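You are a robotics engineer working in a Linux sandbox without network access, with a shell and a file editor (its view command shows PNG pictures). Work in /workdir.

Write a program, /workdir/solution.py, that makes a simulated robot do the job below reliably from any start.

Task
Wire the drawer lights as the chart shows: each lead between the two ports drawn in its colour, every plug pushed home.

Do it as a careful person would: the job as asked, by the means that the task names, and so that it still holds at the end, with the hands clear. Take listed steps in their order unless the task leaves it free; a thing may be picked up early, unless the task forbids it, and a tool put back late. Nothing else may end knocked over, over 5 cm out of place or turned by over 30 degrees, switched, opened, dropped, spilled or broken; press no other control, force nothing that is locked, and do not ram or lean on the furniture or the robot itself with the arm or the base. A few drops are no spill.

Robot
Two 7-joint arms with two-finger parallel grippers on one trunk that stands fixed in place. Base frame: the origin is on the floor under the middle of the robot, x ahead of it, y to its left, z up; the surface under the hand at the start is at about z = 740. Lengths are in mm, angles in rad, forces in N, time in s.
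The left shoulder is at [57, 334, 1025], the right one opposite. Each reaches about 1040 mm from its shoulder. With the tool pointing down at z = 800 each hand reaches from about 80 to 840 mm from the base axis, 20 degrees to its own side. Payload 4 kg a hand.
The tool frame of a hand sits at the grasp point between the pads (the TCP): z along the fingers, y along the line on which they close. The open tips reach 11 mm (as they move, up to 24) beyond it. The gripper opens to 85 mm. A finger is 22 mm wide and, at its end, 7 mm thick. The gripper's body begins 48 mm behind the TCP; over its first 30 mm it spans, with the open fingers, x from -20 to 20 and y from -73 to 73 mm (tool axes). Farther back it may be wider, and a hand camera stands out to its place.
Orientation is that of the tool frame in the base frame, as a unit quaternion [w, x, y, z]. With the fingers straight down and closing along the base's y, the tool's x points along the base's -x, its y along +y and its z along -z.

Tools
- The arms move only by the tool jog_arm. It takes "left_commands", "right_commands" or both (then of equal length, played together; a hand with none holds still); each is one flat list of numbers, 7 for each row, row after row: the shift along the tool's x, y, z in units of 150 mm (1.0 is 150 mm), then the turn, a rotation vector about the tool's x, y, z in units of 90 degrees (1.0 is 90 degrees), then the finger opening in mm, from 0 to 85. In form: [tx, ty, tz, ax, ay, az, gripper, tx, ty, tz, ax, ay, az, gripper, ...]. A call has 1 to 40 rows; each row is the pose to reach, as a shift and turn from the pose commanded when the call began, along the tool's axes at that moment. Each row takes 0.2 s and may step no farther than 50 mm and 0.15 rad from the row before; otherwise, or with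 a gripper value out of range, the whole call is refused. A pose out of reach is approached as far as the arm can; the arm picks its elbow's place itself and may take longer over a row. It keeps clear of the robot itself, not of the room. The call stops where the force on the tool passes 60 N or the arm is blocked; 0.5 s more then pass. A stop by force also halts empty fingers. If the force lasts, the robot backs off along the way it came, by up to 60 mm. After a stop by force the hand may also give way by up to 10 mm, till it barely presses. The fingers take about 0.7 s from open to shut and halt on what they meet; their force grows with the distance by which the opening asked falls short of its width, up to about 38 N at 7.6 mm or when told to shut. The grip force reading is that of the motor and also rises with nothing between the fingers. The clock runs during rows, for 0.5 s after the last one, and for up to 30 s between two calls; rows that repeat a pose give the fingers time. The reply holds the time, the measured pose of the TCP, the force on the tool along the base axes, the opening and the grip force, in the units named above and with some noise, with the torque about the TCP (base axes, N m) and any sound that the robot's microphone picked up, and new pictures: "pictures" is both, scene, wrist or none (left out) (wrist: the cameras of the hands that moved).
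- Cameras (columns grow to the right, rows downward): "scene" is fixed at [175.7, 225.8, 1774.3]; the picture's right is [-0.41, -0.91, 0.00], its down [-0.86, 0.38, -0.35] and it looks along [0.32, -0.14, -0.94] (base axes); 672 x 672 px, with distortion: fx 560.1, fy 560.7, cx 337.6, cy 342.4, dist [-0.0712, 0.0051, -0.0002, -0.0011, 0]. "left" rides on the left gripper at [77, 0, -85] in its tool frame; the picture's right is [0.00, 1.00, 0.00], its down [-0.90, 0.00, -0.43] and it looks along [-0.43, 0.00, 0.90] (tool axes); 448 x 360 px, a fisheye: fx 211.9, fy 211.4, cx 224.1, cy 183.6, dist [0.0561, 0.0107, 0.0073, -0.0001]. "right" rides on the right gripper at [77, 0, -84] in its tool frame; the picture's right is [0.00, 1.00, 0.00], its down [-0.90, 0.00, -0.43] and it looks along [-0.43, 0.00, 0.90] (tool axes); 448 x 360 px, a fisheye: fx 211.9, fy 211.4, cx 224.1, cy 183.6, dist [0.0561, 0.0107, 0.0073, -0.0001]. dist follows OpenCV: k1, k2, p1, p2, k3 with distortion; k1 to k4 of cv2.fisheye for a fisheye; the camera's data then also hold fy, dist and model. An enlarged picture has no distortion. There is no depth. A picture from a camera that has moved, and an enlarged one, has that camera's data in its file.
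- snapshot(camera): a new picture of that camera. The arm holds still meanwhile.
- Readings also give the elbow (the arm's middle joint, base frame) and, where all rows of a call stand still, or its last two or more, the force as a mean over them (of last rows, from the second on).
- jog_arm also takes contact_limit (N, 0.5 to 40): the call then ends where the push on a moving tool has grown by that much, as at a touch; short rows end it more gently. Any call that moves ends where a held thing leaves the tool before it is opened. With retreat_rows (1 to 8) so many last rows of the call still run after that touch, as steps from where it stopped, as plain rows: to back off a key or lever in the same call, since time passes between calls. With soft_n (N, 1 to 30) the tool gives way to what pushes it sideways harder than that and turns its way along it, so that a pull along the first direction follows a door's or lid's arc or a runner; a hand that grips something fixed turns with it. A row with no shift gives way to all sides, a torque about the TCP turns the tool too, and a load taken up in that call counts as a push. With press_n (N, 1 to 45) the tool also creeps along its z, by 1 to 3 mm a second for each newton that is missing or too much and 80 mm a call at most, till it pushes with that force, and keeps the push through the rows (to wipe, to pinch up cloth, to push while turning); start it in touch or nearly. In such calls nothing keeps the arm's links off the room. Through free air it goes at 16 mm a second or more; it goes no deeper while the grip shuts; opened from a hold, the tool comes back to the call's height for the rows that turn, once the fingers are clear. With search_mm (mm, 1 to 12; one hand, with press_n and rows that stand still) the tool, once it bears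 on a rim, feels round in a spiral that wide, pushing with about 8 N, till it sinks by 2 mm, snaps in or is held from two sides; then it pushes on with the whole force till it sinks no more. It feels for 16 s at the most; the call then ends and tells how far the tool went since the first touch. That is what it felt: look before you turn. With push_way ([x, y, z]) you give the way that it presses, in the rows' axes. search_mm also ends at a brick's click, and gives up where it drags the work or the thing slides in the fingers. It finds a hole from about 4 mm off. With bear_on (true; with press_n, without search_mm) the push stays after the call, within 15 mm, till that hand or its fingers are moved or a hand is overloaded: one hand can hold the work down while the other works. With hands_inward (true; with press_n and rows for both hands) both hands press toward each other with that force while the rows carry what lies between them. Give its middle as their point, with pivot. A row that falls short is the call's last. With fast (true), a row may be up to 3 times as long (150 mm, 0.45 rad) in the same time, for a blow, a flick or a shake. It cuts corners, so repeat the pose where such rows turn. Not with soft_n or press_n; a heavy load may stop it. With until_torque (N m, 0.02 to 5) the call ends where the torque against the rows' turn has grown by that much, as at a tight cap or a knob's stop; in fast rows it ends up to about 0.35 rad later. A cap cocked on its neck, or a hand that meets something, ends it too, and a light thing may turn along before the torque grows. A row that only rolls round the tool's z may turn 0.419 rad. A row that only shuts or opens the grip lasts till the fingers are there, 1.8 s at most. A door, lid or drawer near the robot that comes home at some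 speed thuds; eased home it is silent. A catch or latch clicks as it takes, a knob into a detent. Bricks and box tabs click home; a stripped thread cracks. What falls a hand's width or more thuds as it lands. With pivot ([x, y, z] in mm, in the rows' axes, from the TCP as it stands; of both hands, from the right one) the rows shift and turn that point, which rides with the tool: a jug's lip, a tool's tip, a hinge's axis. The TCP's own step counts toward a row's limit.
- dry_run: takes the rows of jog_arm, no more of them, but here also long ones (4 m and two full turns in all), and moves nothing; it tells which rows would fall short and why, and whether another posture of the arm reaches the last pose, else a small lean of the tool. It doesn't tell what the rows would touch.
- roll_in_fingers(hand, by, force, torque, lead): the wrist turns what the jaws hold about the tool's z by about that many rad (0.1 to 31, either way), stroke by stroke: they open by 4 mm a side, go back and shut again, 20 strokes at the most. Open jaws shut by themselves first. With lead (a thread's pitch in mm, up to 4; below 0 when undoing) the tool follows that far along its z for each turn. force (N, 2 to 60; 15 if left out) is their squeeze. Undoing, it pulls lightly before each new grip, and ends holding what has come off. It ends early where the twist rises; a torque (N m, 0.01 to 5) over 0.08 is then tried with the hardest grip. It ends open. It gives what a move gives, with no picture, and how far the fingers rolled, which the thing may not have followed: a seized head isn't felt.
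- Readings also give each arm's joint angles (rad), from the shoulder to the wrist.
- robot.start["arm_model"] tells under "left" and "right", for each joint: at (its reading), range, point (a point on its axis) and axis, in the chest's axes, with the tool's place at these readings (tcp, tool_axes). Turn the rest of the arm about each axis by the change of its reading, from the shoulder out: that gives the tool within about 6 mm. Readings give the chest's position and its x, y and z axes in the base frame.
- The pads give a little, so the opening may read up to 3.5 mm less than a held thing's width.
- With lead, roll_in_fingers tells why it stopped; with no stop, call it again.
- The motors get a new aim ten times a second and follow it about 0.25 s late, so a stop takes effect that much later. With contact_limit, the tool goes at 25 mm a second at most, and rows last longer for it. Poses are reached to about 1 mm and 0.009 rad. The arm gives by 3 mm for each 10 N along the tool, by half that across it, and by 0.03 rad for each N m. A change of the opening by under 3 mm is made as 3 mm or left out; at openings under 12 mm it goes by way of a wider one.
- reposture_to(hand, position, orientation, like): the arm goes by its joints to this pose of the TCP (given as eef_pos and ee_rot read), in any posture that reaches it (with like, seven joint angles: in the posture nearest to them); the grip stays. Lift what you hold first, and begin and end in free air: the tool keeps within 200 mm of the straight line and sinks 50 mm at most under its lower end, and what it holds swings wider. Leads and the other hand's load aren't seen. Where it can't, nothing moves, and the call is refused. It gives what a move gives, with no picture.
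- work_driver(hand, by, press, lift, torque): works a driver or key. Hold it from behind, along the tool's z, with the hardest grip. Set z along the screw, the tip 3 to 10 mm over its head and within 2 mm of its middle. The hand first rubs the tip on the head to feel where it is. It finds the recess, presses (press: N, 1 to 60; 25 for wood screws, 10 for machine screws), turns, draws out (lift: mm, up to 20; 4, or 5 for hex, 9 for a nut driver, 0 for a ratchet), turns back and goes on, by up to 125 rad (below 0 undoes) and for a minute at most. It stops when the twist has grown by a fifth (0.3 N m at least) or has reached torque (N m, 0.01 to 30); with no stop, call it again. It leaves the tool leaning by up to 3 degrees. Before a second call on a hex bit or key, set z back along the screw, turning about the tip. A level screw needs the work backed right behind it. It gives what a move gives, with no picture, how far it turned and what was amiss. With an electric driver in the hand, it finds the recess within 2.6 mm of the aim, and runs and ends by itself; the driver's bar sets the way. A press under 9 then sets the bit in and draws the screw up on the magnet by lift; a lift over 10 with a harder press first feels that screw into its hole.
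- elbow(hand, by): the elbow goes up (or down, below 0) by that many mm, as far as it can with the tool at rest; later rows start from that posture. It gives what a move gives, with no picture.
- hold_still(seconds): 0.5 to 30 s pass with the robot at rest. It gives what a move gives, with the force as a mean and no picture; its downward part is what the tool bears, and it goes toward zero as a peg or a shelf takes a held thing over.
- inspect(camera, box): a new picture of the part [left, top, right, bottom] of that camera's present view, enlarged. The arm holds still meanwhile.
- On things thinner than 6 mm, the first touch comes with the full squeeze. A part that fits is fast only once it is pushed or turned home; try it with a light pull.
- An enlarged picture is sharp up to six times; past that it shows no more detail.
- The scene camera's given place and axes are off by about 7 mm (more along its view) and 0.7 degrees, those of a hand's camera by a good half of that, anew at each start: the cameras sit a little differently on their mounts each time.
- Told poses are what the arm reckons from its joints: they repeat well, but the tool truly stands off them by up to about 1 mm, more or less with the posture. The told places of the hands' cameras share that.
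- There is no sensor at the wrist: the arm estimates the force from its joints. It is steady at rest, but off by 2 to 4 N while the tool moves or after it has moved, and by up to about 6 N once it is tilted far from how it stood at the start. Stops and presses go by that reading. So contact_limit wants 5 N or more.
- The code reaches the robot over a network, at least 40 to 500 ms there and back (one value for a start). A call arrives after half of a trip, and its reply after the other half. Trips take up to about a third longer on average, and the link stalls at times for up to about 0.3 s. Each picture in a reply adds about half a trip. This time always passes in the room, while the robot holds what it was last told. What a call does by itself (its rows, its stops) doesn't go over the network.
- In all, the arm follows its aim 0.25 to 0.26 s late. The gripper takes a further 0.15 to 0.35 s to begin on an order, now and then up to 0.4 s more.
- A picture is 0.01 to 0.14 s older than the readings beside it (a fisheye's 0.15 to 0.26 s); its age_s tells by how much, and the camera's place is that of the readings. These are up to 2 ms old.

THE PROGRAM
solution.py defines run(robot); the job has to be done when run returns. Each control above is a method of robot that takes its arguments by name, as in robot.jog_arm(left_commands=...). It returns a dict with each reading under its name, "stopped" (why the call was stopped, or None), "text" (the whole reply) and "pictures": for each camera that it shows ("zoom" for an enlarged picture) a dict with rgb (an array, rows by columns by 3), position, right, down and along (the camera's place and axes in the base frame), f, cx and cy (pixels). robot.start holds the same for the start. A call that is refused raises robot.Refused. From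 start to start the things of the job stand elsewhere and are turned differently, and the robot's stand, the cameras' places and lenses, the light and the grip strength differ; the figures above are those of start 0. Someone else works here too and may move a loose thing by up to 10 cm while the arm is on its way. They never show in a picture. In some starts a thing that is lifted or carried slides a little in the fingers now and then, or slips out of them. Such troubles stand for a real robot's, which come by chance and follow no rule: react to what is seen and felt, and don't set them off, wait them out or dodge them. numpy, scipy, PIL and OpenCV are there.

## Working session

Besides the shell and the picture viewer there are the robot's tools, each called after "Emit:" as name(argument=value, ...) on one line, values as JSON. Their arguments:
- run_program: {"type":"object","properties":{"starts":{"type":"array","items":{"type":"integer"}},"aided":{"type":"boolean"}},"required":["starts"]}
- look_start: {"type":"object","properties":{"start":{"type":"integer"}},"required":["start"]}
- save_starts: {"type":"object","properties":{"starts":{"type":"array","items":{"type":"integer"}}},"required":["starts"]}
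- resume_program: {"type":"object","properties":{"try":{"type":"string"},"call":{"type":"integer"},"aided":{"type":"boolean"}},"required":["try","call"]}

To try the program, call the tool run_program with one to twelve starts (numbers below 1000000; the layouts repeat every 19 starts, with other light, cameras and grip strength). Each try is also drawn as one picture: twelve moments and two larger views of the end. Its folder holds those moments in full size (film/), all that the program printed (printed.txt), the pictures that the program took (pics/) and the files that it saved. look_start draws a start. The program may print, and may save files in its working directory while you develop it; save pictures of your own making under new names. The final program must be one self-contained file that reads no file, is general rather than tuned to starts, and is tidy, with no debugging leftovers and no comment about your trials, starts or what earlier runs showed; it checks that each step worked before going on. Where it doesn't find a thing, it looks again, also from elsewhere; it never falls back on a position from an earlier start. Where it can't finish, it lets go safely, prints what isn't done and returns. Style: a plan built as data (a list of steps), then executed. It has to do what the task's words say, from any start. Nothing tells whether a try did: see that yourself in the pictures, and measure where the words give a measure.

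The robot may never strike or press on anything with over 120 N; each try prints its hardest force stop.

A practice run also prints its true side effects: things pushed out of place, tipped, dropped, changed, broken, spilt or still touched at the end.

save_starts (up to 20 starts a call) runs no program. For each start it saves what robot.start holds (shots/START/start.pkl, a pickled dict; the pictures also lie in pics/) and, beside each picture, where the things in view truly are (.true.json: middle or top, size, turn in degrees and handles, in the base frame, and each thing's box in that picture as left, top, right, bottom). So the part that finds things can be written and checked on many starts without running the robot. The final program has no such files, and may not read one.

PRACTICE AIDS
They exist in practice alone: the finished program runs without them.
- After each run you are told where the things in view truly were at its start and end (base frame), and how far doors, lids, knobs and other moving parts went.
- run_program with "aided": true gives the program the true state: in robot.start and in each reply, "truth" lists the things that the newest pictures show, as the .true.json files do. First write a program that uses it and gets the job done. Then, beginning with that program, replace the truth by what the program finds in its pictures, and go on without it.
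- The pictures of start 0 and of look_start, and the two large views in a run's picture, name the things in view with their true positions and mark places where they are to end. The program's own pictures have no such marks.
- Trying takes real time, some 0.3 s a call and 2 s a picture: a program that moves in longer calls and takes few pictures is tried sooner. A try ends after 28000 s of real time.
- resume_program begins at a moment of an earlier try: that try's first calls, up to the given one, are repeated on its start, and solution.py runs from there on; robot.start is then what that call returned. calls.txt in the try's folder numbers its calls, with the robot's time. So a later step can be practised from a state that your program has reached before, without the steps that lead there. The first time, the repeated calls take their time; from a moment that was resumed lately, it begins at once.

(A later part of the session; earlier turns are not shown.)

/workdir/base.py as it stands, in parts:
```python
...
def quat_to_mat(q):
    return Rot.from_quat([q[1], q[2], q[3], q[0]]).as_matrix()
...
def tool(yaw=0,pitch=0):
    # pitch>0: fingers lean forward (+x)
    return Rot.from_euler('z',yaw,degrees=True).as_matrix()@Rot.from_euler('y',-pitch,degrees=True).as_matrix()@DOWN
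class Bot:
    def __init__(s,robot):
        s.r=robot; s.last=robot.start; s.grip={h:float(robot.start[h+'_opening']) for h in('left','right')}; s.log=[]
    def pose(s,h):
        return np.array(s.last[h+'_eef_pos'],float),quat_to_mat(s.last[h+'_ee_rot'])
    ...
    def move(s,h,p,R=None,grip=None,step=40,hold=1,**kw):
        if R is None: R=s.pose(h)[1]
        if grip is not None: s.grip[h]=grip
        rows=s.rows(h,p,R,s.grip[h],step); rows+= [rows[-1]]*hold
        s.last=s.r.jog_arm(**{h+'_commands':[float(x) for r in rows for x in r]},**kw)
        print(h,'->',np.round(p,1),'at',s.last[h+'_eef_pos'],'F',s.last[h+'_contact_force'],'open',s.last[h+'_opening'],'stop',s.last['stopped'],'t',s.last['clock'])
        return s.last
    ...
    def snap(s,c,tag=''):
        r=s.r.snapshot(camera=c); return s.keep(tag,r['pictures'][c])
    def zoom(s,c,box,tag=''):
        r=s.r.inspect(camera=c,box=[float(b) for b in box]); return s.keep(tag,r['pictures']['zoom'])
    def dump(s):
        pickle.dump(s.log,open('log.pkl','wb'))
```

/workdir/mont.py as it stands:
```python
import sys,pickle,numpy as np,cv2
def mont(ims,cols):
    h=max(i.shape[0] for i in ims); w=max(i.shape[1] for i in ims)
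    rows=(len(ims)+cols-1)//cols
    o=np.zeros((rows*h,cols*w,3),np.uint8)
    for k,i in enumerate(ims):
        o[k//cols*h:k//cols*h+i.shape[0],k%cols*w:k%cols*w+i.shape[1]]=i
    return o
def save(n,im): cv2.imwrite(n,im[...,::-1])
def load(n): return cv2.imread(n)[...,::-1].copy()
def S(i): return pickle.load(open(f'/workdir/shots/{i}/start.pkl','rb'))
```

Emit:
run_program(starts=[0], aided=true)

```text
start 0: the program ran to its end; ended at 10 s after 12 calls; force stops 0; side effects: none; picture: runs/002_start0/film.png
truly, at the start (base frame, mm): orange lead middle [429.0, 290.0, 743.0]; orange plug middle [539.0, 273.0, 746.0], turned -116.0 degrees; orange plug middle [518.0, 232.0, 746.0], turned -116.0 degrees; red lead middle [479.0, 410.0, 743.0]; red plug middle [566.0, 477.0, 746.0], turned -64.0 degrees; red plug middle [585.0, 435.0, 746.0], turned -65.0 degrees; yellow lead middle [413.0, 14.0, 743.0]; yellow plug middle [507.0, 68.0, 746.0], turned -72.0 degrees; yellow plug middle [521.0, 25.0, 746.0], turned -72.0 degrees; blue lead middle [365.0, 363.0, 744.0]; blue plug middle [474.0, 354.0, 747.0], turned -106.0 degrees; blue plug middle [459.0, 309.0, 746.0], turned -110.0 degrees; green lead middle [447.0, -219.0, 743.0]; green plug middle [548.0, -178.0, 746.0], turned -80.0 degrees; green plug middle [557.0, -223.0, 746.0], turned -80.0 degrees; purple lead middle [434.0, 154.0, 743.0]
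truly, at the end (base frame, mm): orange lead middle [429.0, 290.0, 743.0]; orange plug middle [539.0, 273.0, 746.0], turned -116.0 degrees; orange plug middle [518.0, 232.0, 746.0], turned -116.0 degrees; red lead middle [479.0, 410.0, 743.0]; red plug middle [566.0, 477.0, 746.0], turned -64.0 degrees; red plug middle [585.0, 435.0, 746.0], turned -65.0 degrees; yellow lead middle [413.0, 14.0, 743.0]; yellow plug middle [507.0, 68.0, 746.0], turned -72.0 degrees; yellow plug middle [521.0, 25.0, 746.0], turned -72.0 degrees; blue lead middle [365.0, 363.0, 744.0]; blue plug middle [474.0, 354.0, 747.0], turned -106.0 degrees; blue plug middle [459.0, 309.0, 746.0], turned -110.0 degrees; green lead middle [447.0, -219.0, 743.0]; green plug middle [548.0, -178.0, 746.0], turned -80.0 degrees; green plug middle [557.0, -223.0, 746.0], turned -80.0 degrees; purple lead middle [434.0, 154.0, 743.0]
365.0, 742.0]], 'top_z': 748.0}, {'name': 'blue plug', 'centre': [474.0, 354.0, 747.0], 'size': [13.0, 13.0, 46.0], 'yaw': -106.0, 'tilt': 88, 'foot_top_z': [739.0, 755.0]}, {'name': 'blue plug', 'centre': [459.0, 309.0, 746.0], 'size': [13.0, 13.0, 46.0], 'yaw': -110.0, 'tilt': 90, 'foot_top_z': [740.0, 753.0]}, {'name': 'green lead', 'centre': [447.0, -219.0, 743.0], 'corners': [[384.0, -251.0, 742.0], [536.0, -227.0, 746.0], [528.0, -181.0, 746.0], [375.0, -217.0, 742.0]], 'top_z': 746.0}, {'name': 'green plug', 'centre': [548.0, -178.0, 746.0], 'size': [13.0, 13.0, 46.0], 'yaw': -80.0, 'tilt': 90, 'foot_top_z': [740.0, 753.0]}, {'name': 'green plug', 'centre': [557.0, -223.0, 746.0], 'size': [13.0, 13.0, 46.0], 'yaw': -80.0, 'tilt': 90, 'foot_top_z': [740.0, 753.0]}, {'name': 'purple lead', 'centre': [434.0, 154.0, 743.0], 'corners': [[519.0, 127.0, 746.0], [521.0, 173.0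, 746.0], [367.0, 176.0, 742.0], [362.0, 145.0, 742.0]], 'top_z': 746.0}]
left -> [560 330 860] at [559.3, 330.0, 859.9] F [-0.6, -1.2, -2.6] open 85.0 stop None t 2.5
{'position': array([448.9, 329.6, 884.6]), 'right': array([-8.e-04,  1.e+00, -7.e-04]), 'down': array([0.4914, 0.0011, 0.871 ]), 'along': array([ 8.710e-01,  4.000e-04, -4.914e-01]), 'f': 211.9, 'cx': 224.1, 'cy': 183.6, 'fy': 211.4, 'dist': array([ 0.0561,  0.0107,  0.0073, -0.0001]), 'model': 'fisheye', 'age_s': 0.239}
1.68 times; it has an f, cx and cy of its own
dict_keys(['stopped', 'text', '1.68 times; it has an f, cx and cy of its own', 'truth', 'pictures'])
{'position': array([448.9, 329.6, 884.7]), 'right': array([-1.e-03,  1.e+00, -6.e-04]), 'down': array([0.4914, 0.001 , 0.871 ]), 'along': array([ 8.710e-01,  5.000e-04, -4.914e-01]), 'f': 356.6, 'cx': 224.1, 'cy': 232.3, 'age_s': 0.235, 'rgb': (448, 448, 3)}
{'position': array([449. , 329.7, 884.7]), 'right': array([-1.1e-03,  1.0e+00, -5.0e-04]), 'down': array([0.4914, 0.001 , 0.871 ]), 'along': array([ 8.710e-01,  7.000e-04, -4.914e-01]), 'f': 129.8, 'cx': 224.0, 'cy': 228.3, 'age_s': 0.243, 'rgb': (448, 448, 3)}
{'position': array([449. , 329.7, 884.8]), 'right': array([-1.1e-03,  1.0e+00, -4.0e-04]), 'down': array([0.4913, 0.0009, 0.871 ]), 'along': array([ 8.710e-01,  8.000e-04, -4.913e-01]), 'f': 1258.8, 'cx': 224.5, 'cy': 246.1, 'age_s': 0.239, 'rgb': (448, 448, 3)}
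right -> [560 -80 860] at [559.4, -79.5, 860.1] F [1.1, 1.5, -1.2] open 85.0 stop None t 6.0
right -> [ 540 -200  830] at [540.5, -200.8, 829.5] F [-0.8, -0.7, 2.0] open 85.0 stop None t 8.8
```

```bash
cd /workdir; ls -R runs/002_start0; cat runs/002_start0/calls.txt; python3 -c "
from mont import *
import glob
L=pickle.load(open(glob.glob('runs/002_start0/**/log.pkl',recursive=True)[0],'rb'))
save('v/a.png',mont([p['rgb'] for t,p in L[:-1]],4))
"
```

```text
runs/002_start0:
calls.txt
film
film.png
log.pkl
pics
printed.txt
solution.py

runs/002_start0/film:
00_0s.png
01_0s.png
02_6s.png
03_6s.png
04_6s.png
05_6s.png
06_9s.png
07_9s.png
08_9s.png
09_9s.png
10_10s.png
11_10s.png

runs/002_start0/pics:
000_left.json
000_left.png
000_right.json
000_right.png
000_scene.json
000_scene.png
002_left.json
002_left.png
003_zoom.json
003_zoom.png
004_zoom.json
004_zoom.png
005_zoom.json
005_zoom.png
008_right.json
008_right.png
009_zoom.json
009_zoom.png
011_right.json
011_right.png
012_zoom.json
012_zoom.png
013_scene.json
013_scene.png
1 2.5 s jog_arm
2 2.7 s snapshot
3 2.9 s inspect
4 3.2 s inspect
5 3.5 s inspect
6 6.0 s jog_arm
7 6.1 s snapshot
8 6.4 s inspect
9 8.8 s jog_arm
10 8.9 s snapshot
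11 9.2 s inspect
12 9.4 s snapshot
```

View /workdir/v/a.png

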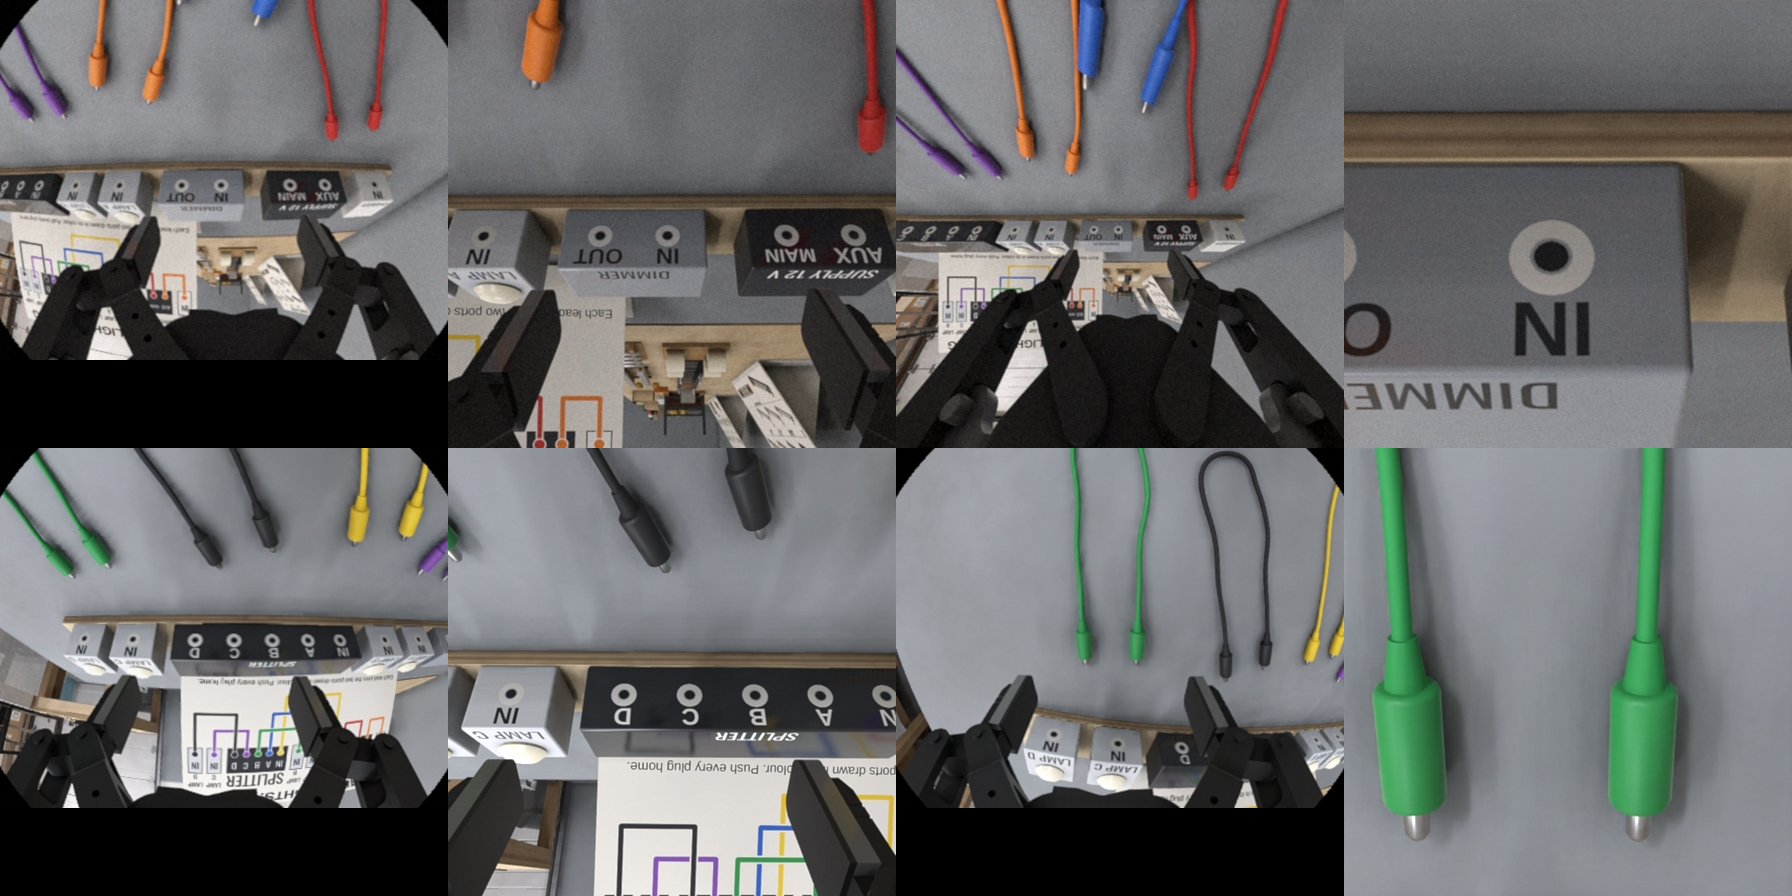

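```bash
cd /workdir; cat >> base.py <<'E'
def project(pic,P):
    P=np.asarray(P,float)-pic['position']
    x,y,z=P@pic['right'],P@pic['down'],P@pic['along']
    m=pic.get('model')
    if m=='fisheye':
        r=np.hypot(x,y); t=np.arctan2(r,z); k=pic['dist']; t2=t*t
        s=t*(1+t2*(k[0]+t2*(k[1]+t2*(k[2]+t2*k[3]))))/np.maximum(r,1e-9); u,v=x*s,y*s
    else:
        u,v=x/z,y/z
        if m=='radial':
            k1,k2,p1,p2,k3=pic['dist']; r2=u*u+v*v; g=1+r2*(k1+r2*(k2+r2*k3))
            u,v=u*g+2*p1*u*v+p2*(r2+2*u*u),v*g+p1*(r2+2*v*v)+2*p2*u*v
    return np.stack([pic['cx']+pic['f']*u,pic['cy']+pic.get('fy',pic['f'])*v],-1)
def rays(pic,uv):
    uv=np.asarray(uv,float); u=(uv[...,0]-pic['cx'])/pic['f']; v=(uv[...,1]-pic['cy'])/pic.get('fy',pic['f'])
    if pic.get('model')=='fisheye':
        rd=np.hypot(u,v); t=rd.copy(); k=pic['dist']
        for _ in range(12):
            t2=t*t; t=rd/(1+t2*(k[0]+t2*(k[1]+t2*(k[2]+t2*k[3]))))
        s=np.sin(t)/np.maximum(rd,1e-9); d=np.stack([u*s,v*s,np.cos(t)],-1)
    else: d=np.stack([u,v,np.ones_like(u)],-1)
    d=d@np.array([pic['right'],pic['down'],pic['along']]); return d/np.linalg.norm(d,axis=-1,keepdims=True)
def zoom_at(b,h,P,half,tag=''):
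    p,R=b.pose(h); m=b.r.start['pictures'][h]; p0=np.array(b.r.start[h+'_eef_pos']); R0=quat_to_mat(b.r.start[h+'_ee_rot'])
    c=dict(m); T=R@R0.T
    c.update(position=p+T@(m['position']-p0),right=T@m['right'],down=T@m['down'],along=T@m['along'])
    u,v=project(c,P); return b.zoom(h,[max(0,u-half),max(0,v-half),min(448,u+half),min(360,v+half)],tag)
E
cat > e2.py <<'E'
def run(robot):
    b=Bot(robot)
    b.move('right',[560,-80,860],tool(0,35))
    b.snap('right'); b.zoom('right',[112,68,336,292],'tri')
    b.move('right',[600,-60,820],tool(0,0))
    b.zoom('right',[112,100,336,324],'tri')
    b.move('right',[560,-60,800],tool(-20,20))
    b.zoom('right',[112,68,336,292],'tri')
    P=np.array([548,-178,746.5]); R=tool(10,0)
    b.move('right',P+[0,0,80],R,grip=40)
    zoom_at(b,'right',P,40)
    b.move('right',P+[0,0,20],R,grip=32)
    b.snap('right');zoom_at(b,'right',P,40)
    b.move('right',P+[0,0,19],R,grip=0,hold=4)
    print(b.last['text'])
    b.snap('right');zoom_at(b,'right',P,40)
    b.move('right',P+[0,0,70],R)
    zoom_at(b,'right',P+[0,0,51],40)
    b.snap('scene')
    b.move('right',[600,-100,830],tool(0,0),step=20)
    b.snap('scene')
    b.move('right',[610,0,790],tool(0,0),step=20)
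    b.snap('right');zoom_at(b,'right',[610,0,771],40)
    print(b.snap('scene').keys())
    b.dump()
E
cat base.py e2.py > solution.py
```

```text
(no output)
```

Emit:
run_program(starts=[0], aided=true)

```text
start 0: the program ran to its end; ended at 20 s after 24 calls; force stops 0; side effects: lr green lead a is still touched; picture: runs/003_start0/film.png
truly, at the start (base frame, mm): orange lead middle [429.0, 290.0, 743.0]; orange plug middle [539.0, 273.0, 746.0], turned -116.0 degrees; orange plug middle [518.0, 232.0, 746.0], turned -116.0 degrees; red lead middle [479.0, 410.0, 743.0]; red plug middle [566.0, 477.0, 746.0], turned -64.0 degrees; red plug middle [585.0, 435.0, 746.0], turned -65.0 degrees; yellow lead middle [413.0, 14.0, 743.0]; yellow plug middle [507.0, 68.0, 746.0], turned -72.0 degrees; yellow plug middle [521.0, 25.0, 746.0], turned -72.0 degrees; blue lead middle [365.0, 363.0, 744.0]; blue plug middle [474.0, 354.0, 747.0], turned -106.0 degrees; blue plug middle [459.0, 309.0, 746.0], turned -110.0 degrees; green lead middle [447.0, -219.0, 743.0]; green plug middle [548.0, -178.0, 746.0], turned -80.0 degrees; green plug middle [557.0, -223.0, 746.0], turned -80.0 degrees; purple lead middle [434.0, 154.0, 743.0]
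truly, at the end (base frame, mm): orange lead middle [429.0, 290.0, 743.0]; orange plug middle [539.0, 273.0, 746.0], turned -116.0 degrees; orange plug middle [518.0, 232.0, 746.0], turned -116.0 degrees; red lead middle [479.0, 410.0, 743.0]; red plug middle [566.0, 477.0, 746.0], turned -64.0 degrees; red plug middle [585.0, 435.0, 746.0], turned -65.0 degrees; yellow lead middle [413.0, 14.0, 743.0]; yellow plug middle [507.0, 68.0, 746.0], turned -72.0 degrees; yellow plug middle [521.0, 25.0, 746.0], turned -72.0 degrees; blue lead middle [365.0, 363.0, 744.0]; blue plug middle [474.0, 354.0, 747.0], turned -106.0 degrees; blue plug middle [459.0, 309.0, 746.0], turned -110.0 degrees; green lead middle [502.0, -82.0, 751.0]; green plug middle [610.0, 0.0, 771.0], turned -90.0 degrees; green plug middle [568.0, -217.0, 747.0], turned -142.0 degrees; purple lead middle [434.0, 154.0, 743.0]
right -> [560 -80 860] at [559.6, -79.6, 859.7] F [0.5, 0.0, 0.4] open 85.0 stop None t 2.4
right -> [600 -60 820] at [600.8, -59.7, 820.6] F [0.1, 0.0, -1.6] open 85.0 stop None t 5.1
right -> [560 -60 800] at [559.9, -60.9, 799.9] F [0.6, -0.6, 0.8] open 85.0 stop None t 7.2
right -> [ 548.  -178.   826.5] at [547.6, -178.2, 826.6] F [1.1, 0.0, 0.3] open 39.9 stop None t 9.5
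right -> [ 548.  -178.   766.5] at [548.2, -178.3, 765.8] F [0.7, 0.6, 0.7] open 31.8 stop None t 11.0
right -> [ 548.  -178.   765.5] at [548.7, -177.3, 766.1] F [0.9, 1.1, 1.0] open 12.9 stop None t 13.1
clock: 13.1
left_eef_pos: [527.2, 312.2, 1053.5]
left_ee_rot: [0.0, 0.001, 1.0, 0.001]
left_contact_force: [1.9, 0.3, -1.2]
left_mean force: [1.84, 0.38, -1.14]
left_wrist_torque: [-0.13, 0.14, 0.02]
left_opening: 85.0
left_grasp_force: 0.1
left_joint angles: [-0.625, 0.71, -1.337, 1.326, 0.689, 1.607, 2.532]
left_elbow: [273.0, 496.0, 1348.0]
right_eef_pos: [548.7, -177.3, 766.1]
right_ee_rot: [-0.001, -0.088, 0.996, 0.001]
right_contact_force: [0.9, 1.1, 1.0]
right_mean force: [0.86, 1.04, 1.05]
right_wrist_torque: [0.07, -0.03, 0.1]
right_opening: 12.9
right_grasp_force: 37.8
right_joint angles: [-0.049, 0.918, -0.599, 1.593, 0.644, 0.838, 2.506]
right_elbow: [391.0, -352.9, 1283.0]
right joints allow a turn about the tool's z of: [6.283, -0.873]
chest position: [0.1, -0.0, 1024.8]
chest axes: [[1.0, 0.0, 0.0], [0.0, 1.0, 0.0], [0.0, 0.0, 1.0]]
right -> [ 548.  -178.   816.5] at [547.6, -177.8, 816.8] F [0.1, -0.9, -0.5] open 12.9 stop None t 14.9
right -> [ 600 -100  830] at [598.7, -100.0, 829.2] F [-2.0, -1.0, 0.0] open 12.9 stop None t 17.2
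right -> [610   0 790] at [610.5, -0.6, 790.2] F [1.1, 0.2, 0.3] open 12.9 stop None t 19.6
dict_keys(['position', 'right', 'down', 'along', 'f', 'cx', 'cy', 'fy', 'dist', 'model', 'age_s', 'rgb', 'state'])
```

```bash
cd /workdir; cat >> mont.py <<'E'
import glob
def lastrun():
    return sorted(glob.glob('/workdir/runs/*'),key=lambda s:int(s.split('/')[-1].split('_')[0]))[-1]
def LOG(r=None): return pickle.load(open((r or lastrun())+'/log.pkl','rb'))
def fit(im,w=448): return cv2.resize(im,(w,int(im.shape[0]*w/im.shape[1])),interpolation=cv2.INTER_AREA)
E
python3 -c "
from mont import *
L=LOG()
save('v/a.png',mont([fit(p['rgb']) for t,p in L[2:]],4))
"
```

```text
(no output)
```

View /workdir/v/a.png

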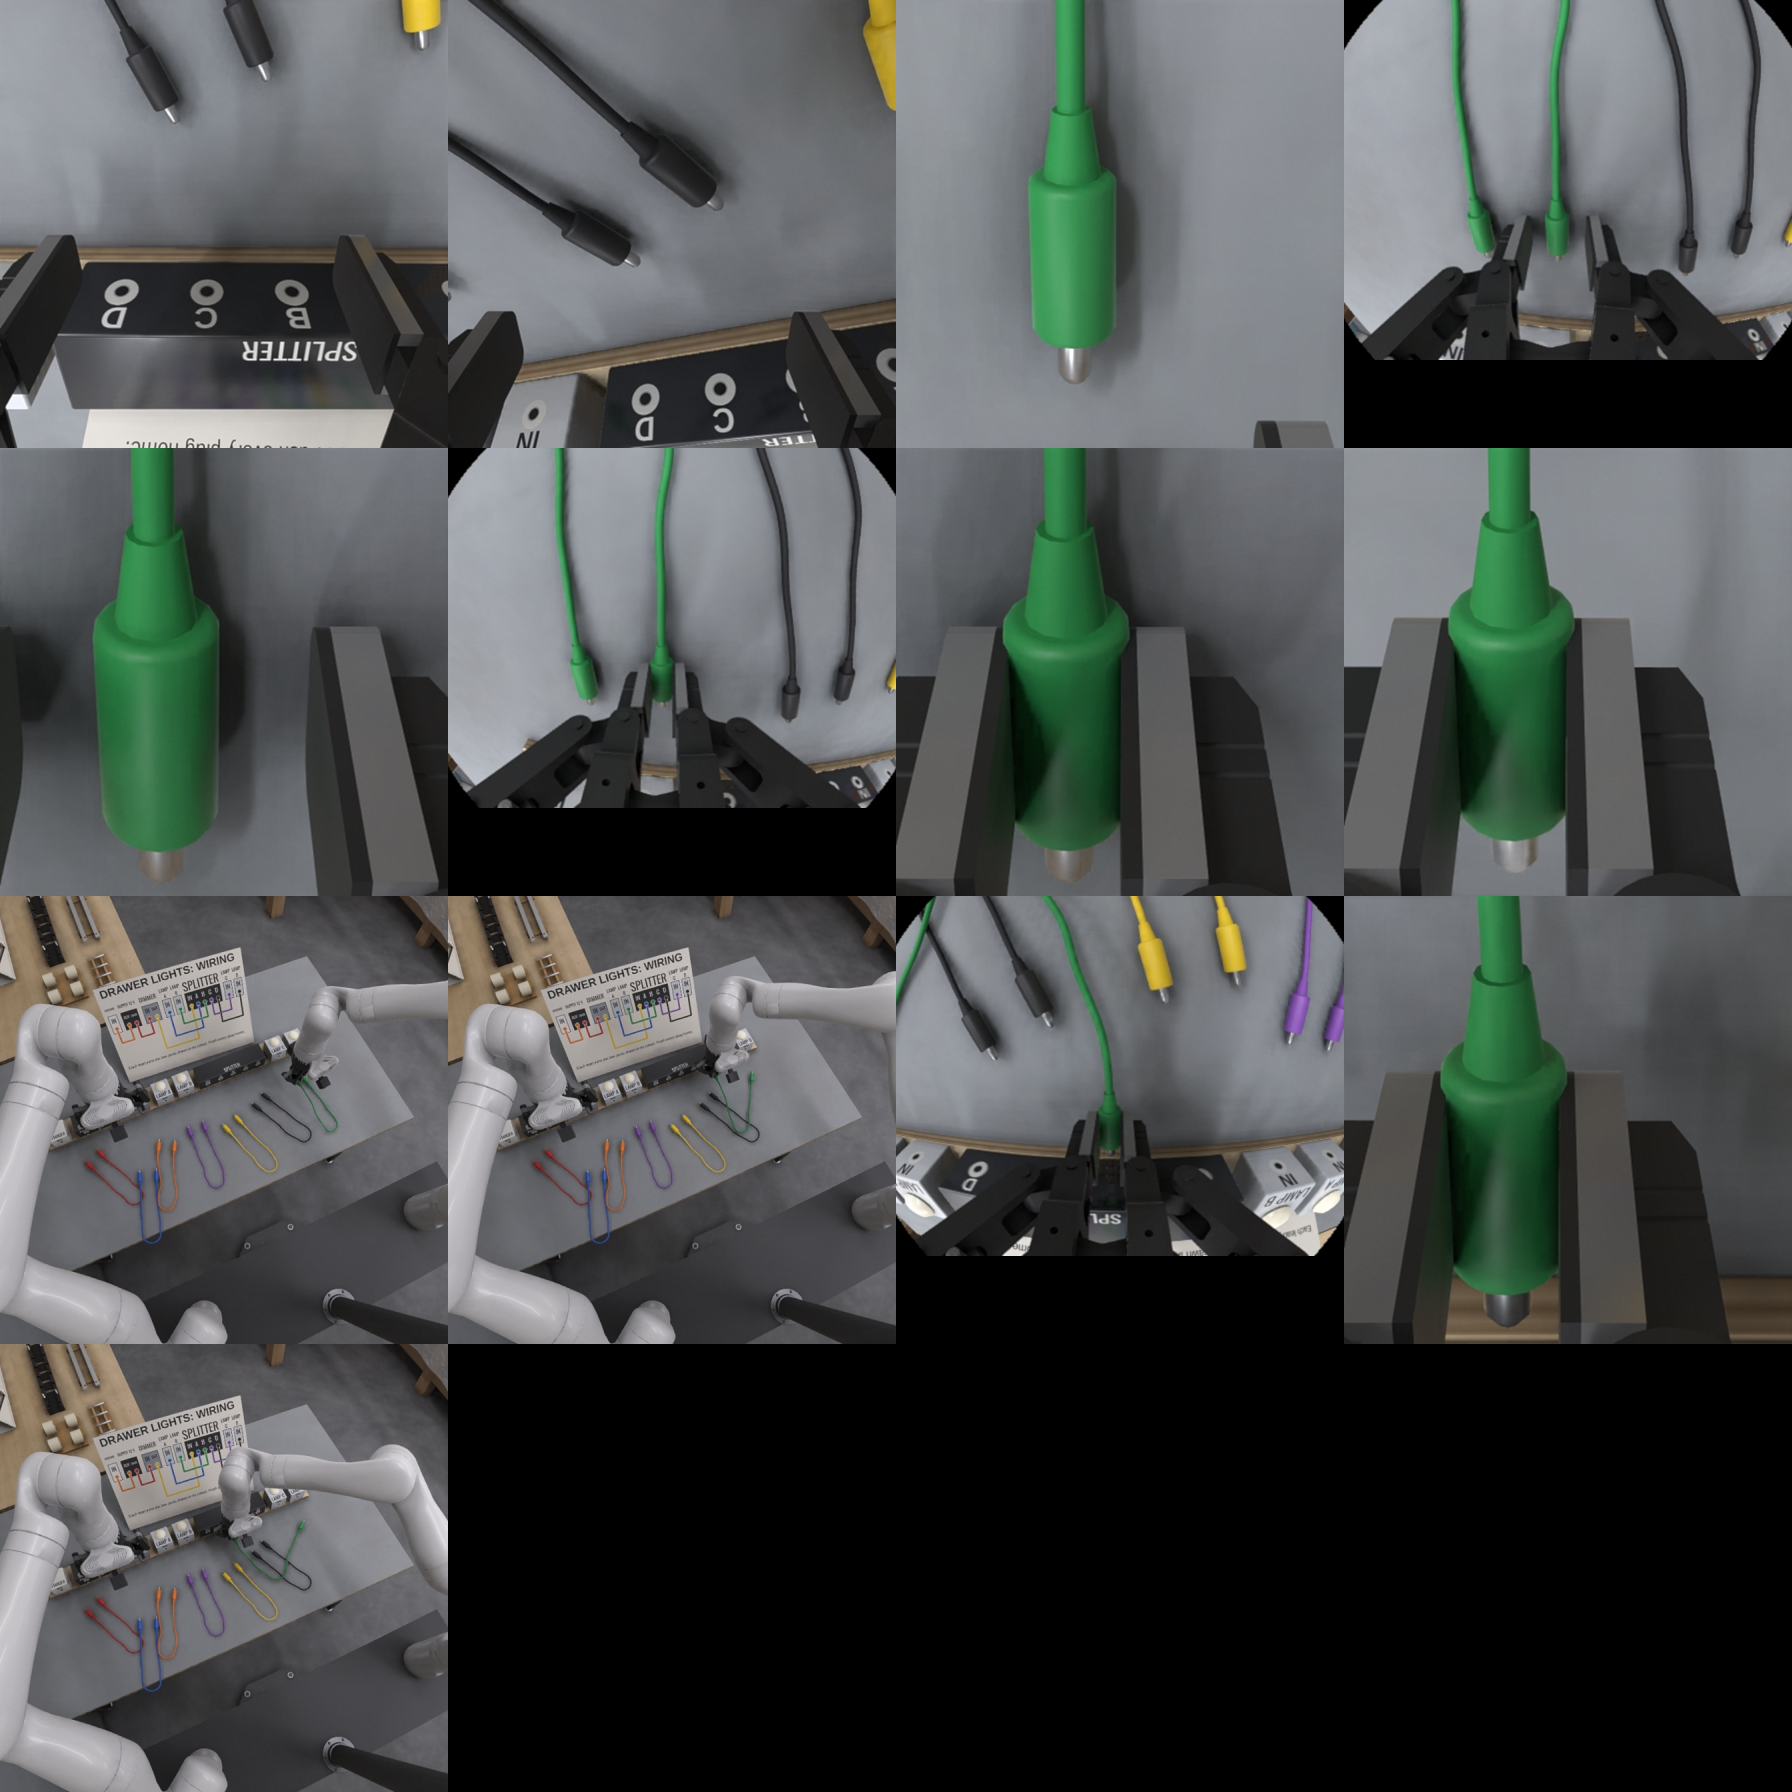

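```bash
cd /workdir; python3 - <<'E'
import json,glob
from mont import *
for i in range(19):
    names={}
    for c in ['scene','left','right']:
        for t in json.load(open(f'/workdir/shots/{i}/pics/000_{c}.true.json'))['things']:
            names[(t['name'],tuple(t['centre']))]=t
    pl=[t for t in names.values() if 'plug' in t['name']]
    c=np.array([t['centre'] for t in pl]); yaw=[t['yaw']+90 for t in pl]; tilt=[t['tilt'] for t in pl]
    s=S(i)
    print(i,len(pl),c.min(0),c.max(0),min(yaw),max(yaw),min(tilt),max(tilt),s['left_eef_pos'],s['right_eef_pos'],s['chest position'],s['pictures']['left']['f'],s['pictures']['left']['rgb'].shape[:2], s['left_joint angles'][6],s['right_joint angles'][6])
E
cat > e3.py <<'E'
def run(robot):
    b=Bot(robot)
    for h,ys in(('left',(430,200)),('right',(-200,30))):
        for y in ys:
            b.move(h,[520,y,900],tool(0,25))
            b.snap(h,'wide'); b.zoom(h,[124,90,324,290],'z')
        if h=='left': b.move(h,[450,400,950],tool(0,0))
    b.dump()
E
cat base.py e3.py > solution.py
```

```text
0 10 [ 459. -223.  746.] [585. 477. 747.] -26.0 26.0 88 90 [527.2, 312.2, 1053.5] [520.8, -155.6, 1033.8] [0.1, -0.0, 1024.8] 211.9 (360, 448) 2.531 2.492
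1 10 [ 338. -193.  746.] [497. 477. 747.] -27.0 -14.0 88 90 [477.6, 258.1, 1073.6] [439.2, -136.1, 1045.4] [0.1, 0.2, 1024.8] 211.9 (360, 448) 2.635 2.459
2 10 [ 422. -256.  746.] [562. 497. 746.] -26.0 32.0 90 90 [469.9, 273.5, 1046.5] [443.6, -123.2, 1099.6] [-0.1, 0.0, 1024.7] 211.9 (360, 448) 2.745 2.485
3 10 [ 451. -227.  746.] [603. 391. 747.] -25.0 32.0 89 90 [408.6, 210.1, 1085.6] [428.2, -167.5, 1076.2] [-0.1, 0.0, 1024.8] 211.9 (360, 448) 2.489 2.508
4 10 [ 349. -280.  746.] [511. 321. 747.] -10.0 2.0 88 90 [457.4, 51.3, 1012.0] [443.8, -313.9, 1069.1] [0.2, 0.0, 1024.8] 211.9 (360, 448) 2.424 2.463
5 10 [ 496. -278.  746.] [647. 379. 747.] -28.0 31.0 88 90 [440.9, 132.5, 1113.7] [422.2, -182.2, 1104.5] [-0.0, 0.0, 1024.8] 211.9 (360, 448) 2.525 2.539
6 10 [ 399. -373.  746.] [505. 323. 747.] -23.0 14.0 89 90 [530.0, 120.9, 1027.0] [485.9, -243.6, 1050.5] [-0.2, 0.2, 1024.8] 211.9 (360, 448) 2.471 2.501
7 10 [ 346. -243.  746.] [510. 550. 746.] -34.0 51.0 90 90 [393.5, 238.3, 1107.0] [452.7, -76.1, 1069.4] [0.1, 0.2, 1024.8] 211.9 (360, 448) 2.246 2.468
8 10 [ 372. -317.  746.] [509. 389. 747.] -30.0 30.0 87 90 [423.2, 180.3, 1105.7] [473.6, -266.2, 1040.9] [0.0, 0.0, 1024.9] 211.9 (360, 448) 2.669 2.63
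9 10 [ 411. -314.  746.] [529. 408. 747.] -36.0 14.0 88 90 [439.0, 137.4, 1066.0] [491.0, -233.3, 1036.4] [-0.1, -0.1, 1025.0] 211.9 (360, 448) 2.442 2.454
10 10 [ 541. -245.  746.] [660. 487. 747.] -7.0 13.0 90 91 [484.0, 247.7, 1047.0] [446.1, -111.4, 1066.6] [-0.1, 0.0, 1024.7] 211.9 (360, 448) 2.667 2.477
11 10 [ 576. -337.  746.] [660. 465. 746.] -32.0 7.0 90 90 [407.1, 213.7, 1110.9] [501.7, -208.4, 1024.1] [-0.1, -0.1, 1024.6] 211.9 (360, 448) 2.327 2.454
12 10 [ 383. -339.  746.] [550. 357. 747.] -37.0 29.0 90 91 [432.5, 157.0, 1057.9] [487.4, -240.4, 1047.1] [-0.1, -0.1, 1024.9] 211.9 (360, 448) 2.529 2.545
13 10 [ 474. -351.  746.] [604. 396. 746.] -38.0 15.0 90 90 [448.7, 100.7, 1055.3] [483.0, -250.2, 1016.5] [-0.3, -0.1, 1024.8] 211.9 (360, 448) 2.471 2.506
14 10 [ 433. -314.  746.] [496. 477. 746.] -37.0 14.0 90 90 [496.1, 221.3, 1029.3] [444.7, -115.9, 1064.6] [0.3, 0.1, 1024.7] 211.9 (360, 448) 2.641 2.429
15 10 [ 357. -321.  746.] [508. 409. 746.] 2.0 30.0 90 90 [420.8, 184.9, 1066.2] [468.7, -274.8, 1061.3] [-0.0, -0.0, 1024.9] 211.9 (360, 448) 2.613 2.452
16 10 [ 439. -193.  746.] [610. 504. 747.] -21.0 37.0 88 90 [408.4, 211.9, 1087.7] [441.6, -128.2, 1084.4] [0.1, -0.1, 1024.7] 211.9 (360, 448) 2.702 2.494
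17 10 [ 480. -344.  746.] [608. 372. 746.] -26.0 26.0 90 90 [441.8, 128.0, 1107.3] [503.6, -203.3, 1050.9] [0.1, -0.0, 1024.7] 211.9 (360, 448) 2.51 2.494
18 10 [ 460. -272.  746.] [533. 531. 746.] -34.0 36.0 90 90 [467.0, 278.7, 1075.9] [454.4, -70.9, 1087.1] [-0.1, -0.3, 1024.8] 211.9 (360, 448) 2.349 2.482
```

Emit:
run_program(starts=[1,3,10])

```text
start 1: the program ran to its end; ended at 16 s after 13 calls; force stops 0; side effects: none; picture: runs/004_start1/film.png
truly, at the start (base frame, mm): orange lead middle [347.0, 247.0, 743.0]; orange plug middle [456.0, 241.0, 746.0], turned -105.0 degrees; orange plug middle [444.0, 197.0, 746.0], turned -105.0 degrees; red lead middle [251.0, 501.0, 743.0]; red plug middle [357.0, 477.0, 746.0], turned -117.0 degrees; red plug middle [338.0, 433.0, 747.0], turned -115.0 degrees; yellow lead middle [310.0, 61.0, 743.0]; yellow plug middle [419.0, 58.0, 746.0], turned -104.0 degrees; yellow plug middle [408.0, 13.0, 746.0], turned -104.0 degrees; blue lead middle [326.0, 430.0, 743.0]; blue plug middle [435.0, 417.0, 746.0], turned -109.0 degrees; blue plug middle [420.0, 374.0, 746.0], turned -109.0 degrees; green lead middle [390.0, -130.0, 744.0]; green plug middle [497.0, -151.0, 746.0], turned -114.0 degrees; green plug middle [479.0, -193.0, 746.0], turned -113.0 degrees; purple lead middle [382.0, 97.0, 743.0]
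truly, at the end (base frame, mm): orange lead middle [347.0, 247.0, 743.0]; orange plug middle [456.0, 241.0, 746.0], turned -105.0 degrees; orange plug middle [444.0, 197.0, 746.0], turned -105.0 degrees; red lead middle [251.0, 501.0, 743.0]; red plug middle [357.0, 477.0, 746.0], turned -117.0 degrees; red plug middle [338.0, 433.0, 747.0], turned -115.0 degrees; yellow lead middle [310.0, 61.0, 743.0]; yellow plug middle [419.0, 58.0, 746.0], turned -104.0 degrees; yellow plug middle [408.0, 13.0, 746.0], turned -104.0 degrees; blue lead middle [326.0, 430.0, 743.0]; blue plug middle [435.0, 417.0, 746.0], turned -109.0 degrees; blue plug middle [420.0, 374.0, 746.0], turned -109.0 degrees; green lead middle [390.0, -130.0, 744.0]; green plug middle [497.0, -151.0, 746.0], turned -114.0 degrees; green plug middle [479.0, -193.0, 746.0], turned -113.0 degrees; purple lead middle [382.0, 97.0, 743.0]
left -> [520 430 900] at [518.9, 430.2, 900.0] F [-1.5, -0.9, -0.9] open 85.0 stop None t 2.4
left -> [520 200 900] at [521.6, 199.7, 899.6] F [0.2, 0.0, -0.6] open 85.0 stop None t 6.0
left -> [450 400 950] at [448.2, 400.2, 949.9] F [0.4, -0.4, 0.2] open 85.0 stop None t 9.4
right -> [ 520 -200  900] at [519.9, -200.3, 899.6] F [-0.4, -0.9, 2.4] open 85.0 stop None t 11.6
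right -> [520  30 900] at [519.2, 30.8, 899.3] F [-1.9, -0.5, 2.2] open 85.0 stop None t 15.1

start 3: the program crashed; ended at 0 s after 1 calls; force stops 0; side effects: none; picture: runs/004_start3/film.png
truly, at the start (base frame, mm): orange lead middle [418.0, 179.0, 744.0]; orange plug middle [524.0, 156.0, 746.0], turned -115.0 degrees; orange plug middle [513.0, 135.0, 747.0], turned -103.0 degrees; red lead middle [493.0, 316.0, 743.0]; red plug middle [573.0, 391.0, 746.0], turned -58.0 degrees; red plug middle [596.0, 352.0, 746.0], turned -61.0 degrees; yellow lead middle [437.0, -79.0, 744.0]; yellow plug middle [547.0, -82.0, 746.0], turned -104.0 degrees; yellow plug middle [534.0, -127.0, 746.0], turned -103.0 degrees; blue lead middle [495.0, 222.0, 744.0]; blue plug middle [603.0, 209.0, 746.0], turned -108.0 degrees; blue plug middle [588.0, 166.0, 746.0], turned -111.0 degrees; green lead middle [346.0, -211.0, 743.0]; green plug middle [451.0, -181.0, 746.0], turned -86.0 degrees; green plug middle [454.0, -227.0, 746.0], turned -86.0 degrees; purple lead middle [486.0, 133.0, 743.0]
truly, at the end (base frame, mm): orange lead middle [418.0, 179.0, 744.0]; orange plug middle [524.0, 156.0, 746.0], turned -115.0 degrees; orange plug middle [513.0, 135.0, 747.0], turned -103.0 degrees; red lead middle [493.0, 316.0, 743.0]; red plug middle [573.0, 391.0, 746.0], turned -58.0 degrees; red plug middle [596.0, 352.0, 746.0], turned -61.0 degrees; yellow lead middle [437.0, -79.0, 744.0]; yellow plug middle [547.0, -82.0, 746.0], turned -104.0 degrees; yellow plug middle [534.0, -127.0, 746.0], turned -103.0 degrees; blue lead middle [495.0, 222.0, 744.0]; blue plug middle [603.0, 209.0, 746.0], turned -108.0 degrees; blue plug middle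 [588.0, 166.0, 746.0], turned -111.0 degrees; green lead middle [346.0, -211.0, 743.0]; green plug middle [451.0, -181.0, 746.0], turned -86.0 degrees; green plug middle [454.0, -227.0, 746.0], turned -86.0 degrees; purple lead middle [486.0, 133.0, 743.0]
Traceback (most recent call last):
  File "solution.py", line 69, in run
    b.move(h,[520,y,900],tool(0,25))
    ~~~~~~^^^^^^^^^^^^^^^^^^^^^^^^^^
  File "solution.py", line 26, in move
    s.last=s.r.jog_arm(**{h+'_commands':[float(x) for r in rows for x in r]},**kw)
           ~~~~~~~~~~~^^^^^^^^^^^^^^^^^^^^^^^^^^^^^^^^^^^^^^^^^^^^^^^^^^^^^^^^^^^^
Refused: 85.1 is not a number from 0 to 85

start 10: the program crashed; ended at 0 s after 1 calls; force stops 0; side effects: none; picture: runs/004_start10/film.png
truly, at the start (base frame, mm): orange lead middle [551.0, 267.0, 743.0]; orange plug middle [660.0, 277.0, 746.0], turned -97.0 degrees; orange plug middle [655.0, 232.0, 746.0], turned -97.0 degrees; red lead middle [435.0, 456.0, 743.0]; red plug middle [541.0, 487.0, 746.0], turned -86.0 degrees; red plug middle [543.0, 441.0, 746.0], turned -86.0 degrees; yellow lead middle [456.0, 29.0, 743.0]; yellow plug middle [562.0, 53.0, 746.0], turned -89.0 degrees; yellow plug middle [563.0, 7.0, 747.0], turned -89.0 degrees; blue lead middle [522.0, 348.0, 743.0]; blue plug middle [621.0, 395.0, 746.0], turned -77.0 degrees; blue plug middle [631.0, 350.0, 746.0], turned -77.0 degrees; green lead middle [526.0, -233.0, 743.0]; green plug middle [630.0, -199.0, 746.0], turned -84.0 degrees; green plug middle [635.0, -245.0, 746.0], turned -84.0 degrees; purple lead middle [469.0, 219.0, 743.0]
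truly, at the end (base frame, mm): orange lead middle [551.0, 267.0, 743.0]; orange plug middle [660.0, 277.0, 746.0], turned -97.0 degrees; orange plug middle [655.0, 232.0, 746.0], turned -97.0 degrees; red lead middle [435.0, 456.0, 743.0]; red plug middle [541.0, 487.0, 746.0], turned -86.0 degrees; red plug middle [543.0, 441.0, 746.0], turned -86.0 degrees; yellow lead middle [456.0, 29.0, 743.0]; yellow plug middle [562.0, 53.0, 746.0], turned -89.0 degrees; yellow plug middle [563.0, 7.0, 747.0], turned -89.0 degrees; blue lead middle [522.0, 348.0, 743.0]; blue plug middle [621.0, 395.0, 746.0], turned -77.0 degrees; blue plug middle [631.0, 350.0, 746.0], turned -77.0 degrees; green lead middle [526.0, -233.0, 743.0]; green plug middle [630.0, -199.0, 746.0], turned -84.0 degrees; green plug middle [635.0, -245.0, 746.0], turned -84.0 degrees; purple lead middle [469.0, 219.0, 743.0]
Traceback (most recent call last):
  File "solution.py", line 69, in run
    b.move(h,[520,y,900],tool(0,25))
    ~~~~~~^^^^^^^^^^^^^^^^^^^^^^^^^^
  File "solution.py", line 26, in move
    s.last=s.r.jog_arm(**{h+'_commands':[float(x) for r in rows for x in r]},**kw)
           ~~~~~~~~~~~^^^^^^^^^^^^^^^^^^^^^^^^^^^^^^^^^^^^^^^^^^^^^^^^^^^^^^^^^^^^
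Refused: 85.1 is not a number from 0 to 85
```

```bash
cd /workdir; sed -i "s/s.grip={h:float(robot.start\[h+'_opening'\])/s.grip={h:85./" base.py; cat > t1.py <<'E'
from mont import *
from base import *
from scipy import ndimage as ni
def rings(pic,zport=768,nrm=np.array([-1.,0,0])):
    g=pic['rgb'].astype(np.float32).mean(2)
    out=[]
    cands=[]
    for s in (1.2,2,3.3,5.5,9):
        d=cv2.GaussianBlur(g,(0,0),s*1.8)-cv2.GaussianBlur(g,(0,0),s)
        ys,xs=np.nonzero((d==ni.maximum_filter(d,size=int(3*s)|1))&(d>6))
        cands+=list(zip(xs,ys))
    uv=np.array(cands,float); d=rays(pic,uv); t=(zport-pic['position'][2])/d[:,2]
    side=np.cross([0,0,1],nrm); up=np.array([0,0,1.])
    a=np.linspace(0,2*np.pi,16,endpoint=False); circ=np.outer(np.cos(a),side)+np.outer(np.sin(a),up)
    for k in np.nonzero((t>0)&(t<800))[0]:
        P=pic['position']+t[k]*d[k]
        def samp(r):
            q=project(pic,P+r*circ); return ni.map_coordinates(g,[q[:,1],q[:,0]],order=1,mode='nearest')
        hole=samp(1.2); ring=np.r_[samp(4.3),samp(5.2)]
        sc=(np.percentile(ring,8)-hole.max())/(ring.mean()+10)
        if sc>0.3: out.append((sc,uv[k],P))
    out.sort(key=lambda o:-o[0]); res=[]
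    for o in out:
        if all(np.linalg.norm(o[2]-r[2])>8 for r in res): res.append(o)
    fin=[]
    for sc,uv,P in res:
        for it in range(3):
            u=np.arange(-4.2,4.21,0.1); U,V=np.meshgrid(u,u); q=project(pic,P+U[...,None]*side+V[...,None]*up)
            pa=ni.map_coordinates(g,[q[...,1],q[...,0]],order=1,mode='nearest'); rr=np.hypot(U,V)
            lo=np.median(pa[rr<1.3]); hi=np.median(pa[(rr>3.8)&(rr<4.2)])
            w=np.clip((hi-pa)/(hi-lo)*2-0.5,0,1)*(rr<4.2)
            P=P+side*(w*U).sum()/w.sum()+up*(w*V).sum()/w.sum()
        fin.append((sc,project(pic,P),P,np.sqrt(w.sum()*0.01/np.pi)))
    return fin
if __name__=='__main__':
    L=LOG('/workdir/runs/003_start0')
    obs={}
    for t,p in L:
        if t=='tri':
            for sc,uv,P,r in rings(p):
                print(round(sc,2),uv.round(1),P.round(1),round(r,2)); obs.setdefault(round((P[1]+5)/40),[]).append((p['position'],rays(p,uv)))
            print()
    for k,o in sorted(obs.items()):
        if len(o)>1:
            A=sum(np.eye(3)-np.outer(d,d) for c,d in o); b=sum((np.eye(3)-np.outer(d,d))@c for c,d in o); X=np.linalg.solve(A,b)
            print(k,len(o),X.round(1),[np.linalg.norm(np.cross(X-c,d)).round(2) for c,d in o])
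E
python3 t1.py
```

```text
0.62 [372.1 247.1] [677.2  26.3 768.1] 3.45
0.6 [ 62.1 246.2] [ 676.1 -195.9  768.2] 3.44
0.59 [241.  246.7] [677.4 -67.8 767.8] 3.45
0.57 [306.6 246.9] [677.3 -20.6 768. ] 3.46
0.54 [175.2 246.5] [ 677.5 -115.1  767.6] 3.44
0.39 [437.4 247.4] [678.7  74.2 767.5] 3.44

0.57 [121.5 290.5] [ 669.9 -116.3  767.7] 3.47
0.53 [206.6 290.8] [669.6 -69.6 767.9] 3.48
0.44 [291.4 291.2] [670.2 -23.2 767.4] 3.48

0.46 [ 85.2 413.5] [ 687.7 -213.4  767.7] 3.53
0.4 [196.9 398.4] [ 687.8 -126.7  767.6] 3.62
0.35 [271.6 388.3] [688.  -76.4 767.5] 3.62

-5 2 [ 651.2 -183.   781.4] [np.float64(0.34), np.float64(0.34)]
-3 3 [ 656.8 -112.   779.2] [np.float64(0.8), np.float64(0.83), np.float64(0.84)]
-2 3 [657.1 -69.1 779.1] [np.float64(0.76), np.float64(0.51), np.float64(0.56)]
0 2 [660.  -25.4 777. ] [np.float64(0.3), np.float64(0.3)]
```

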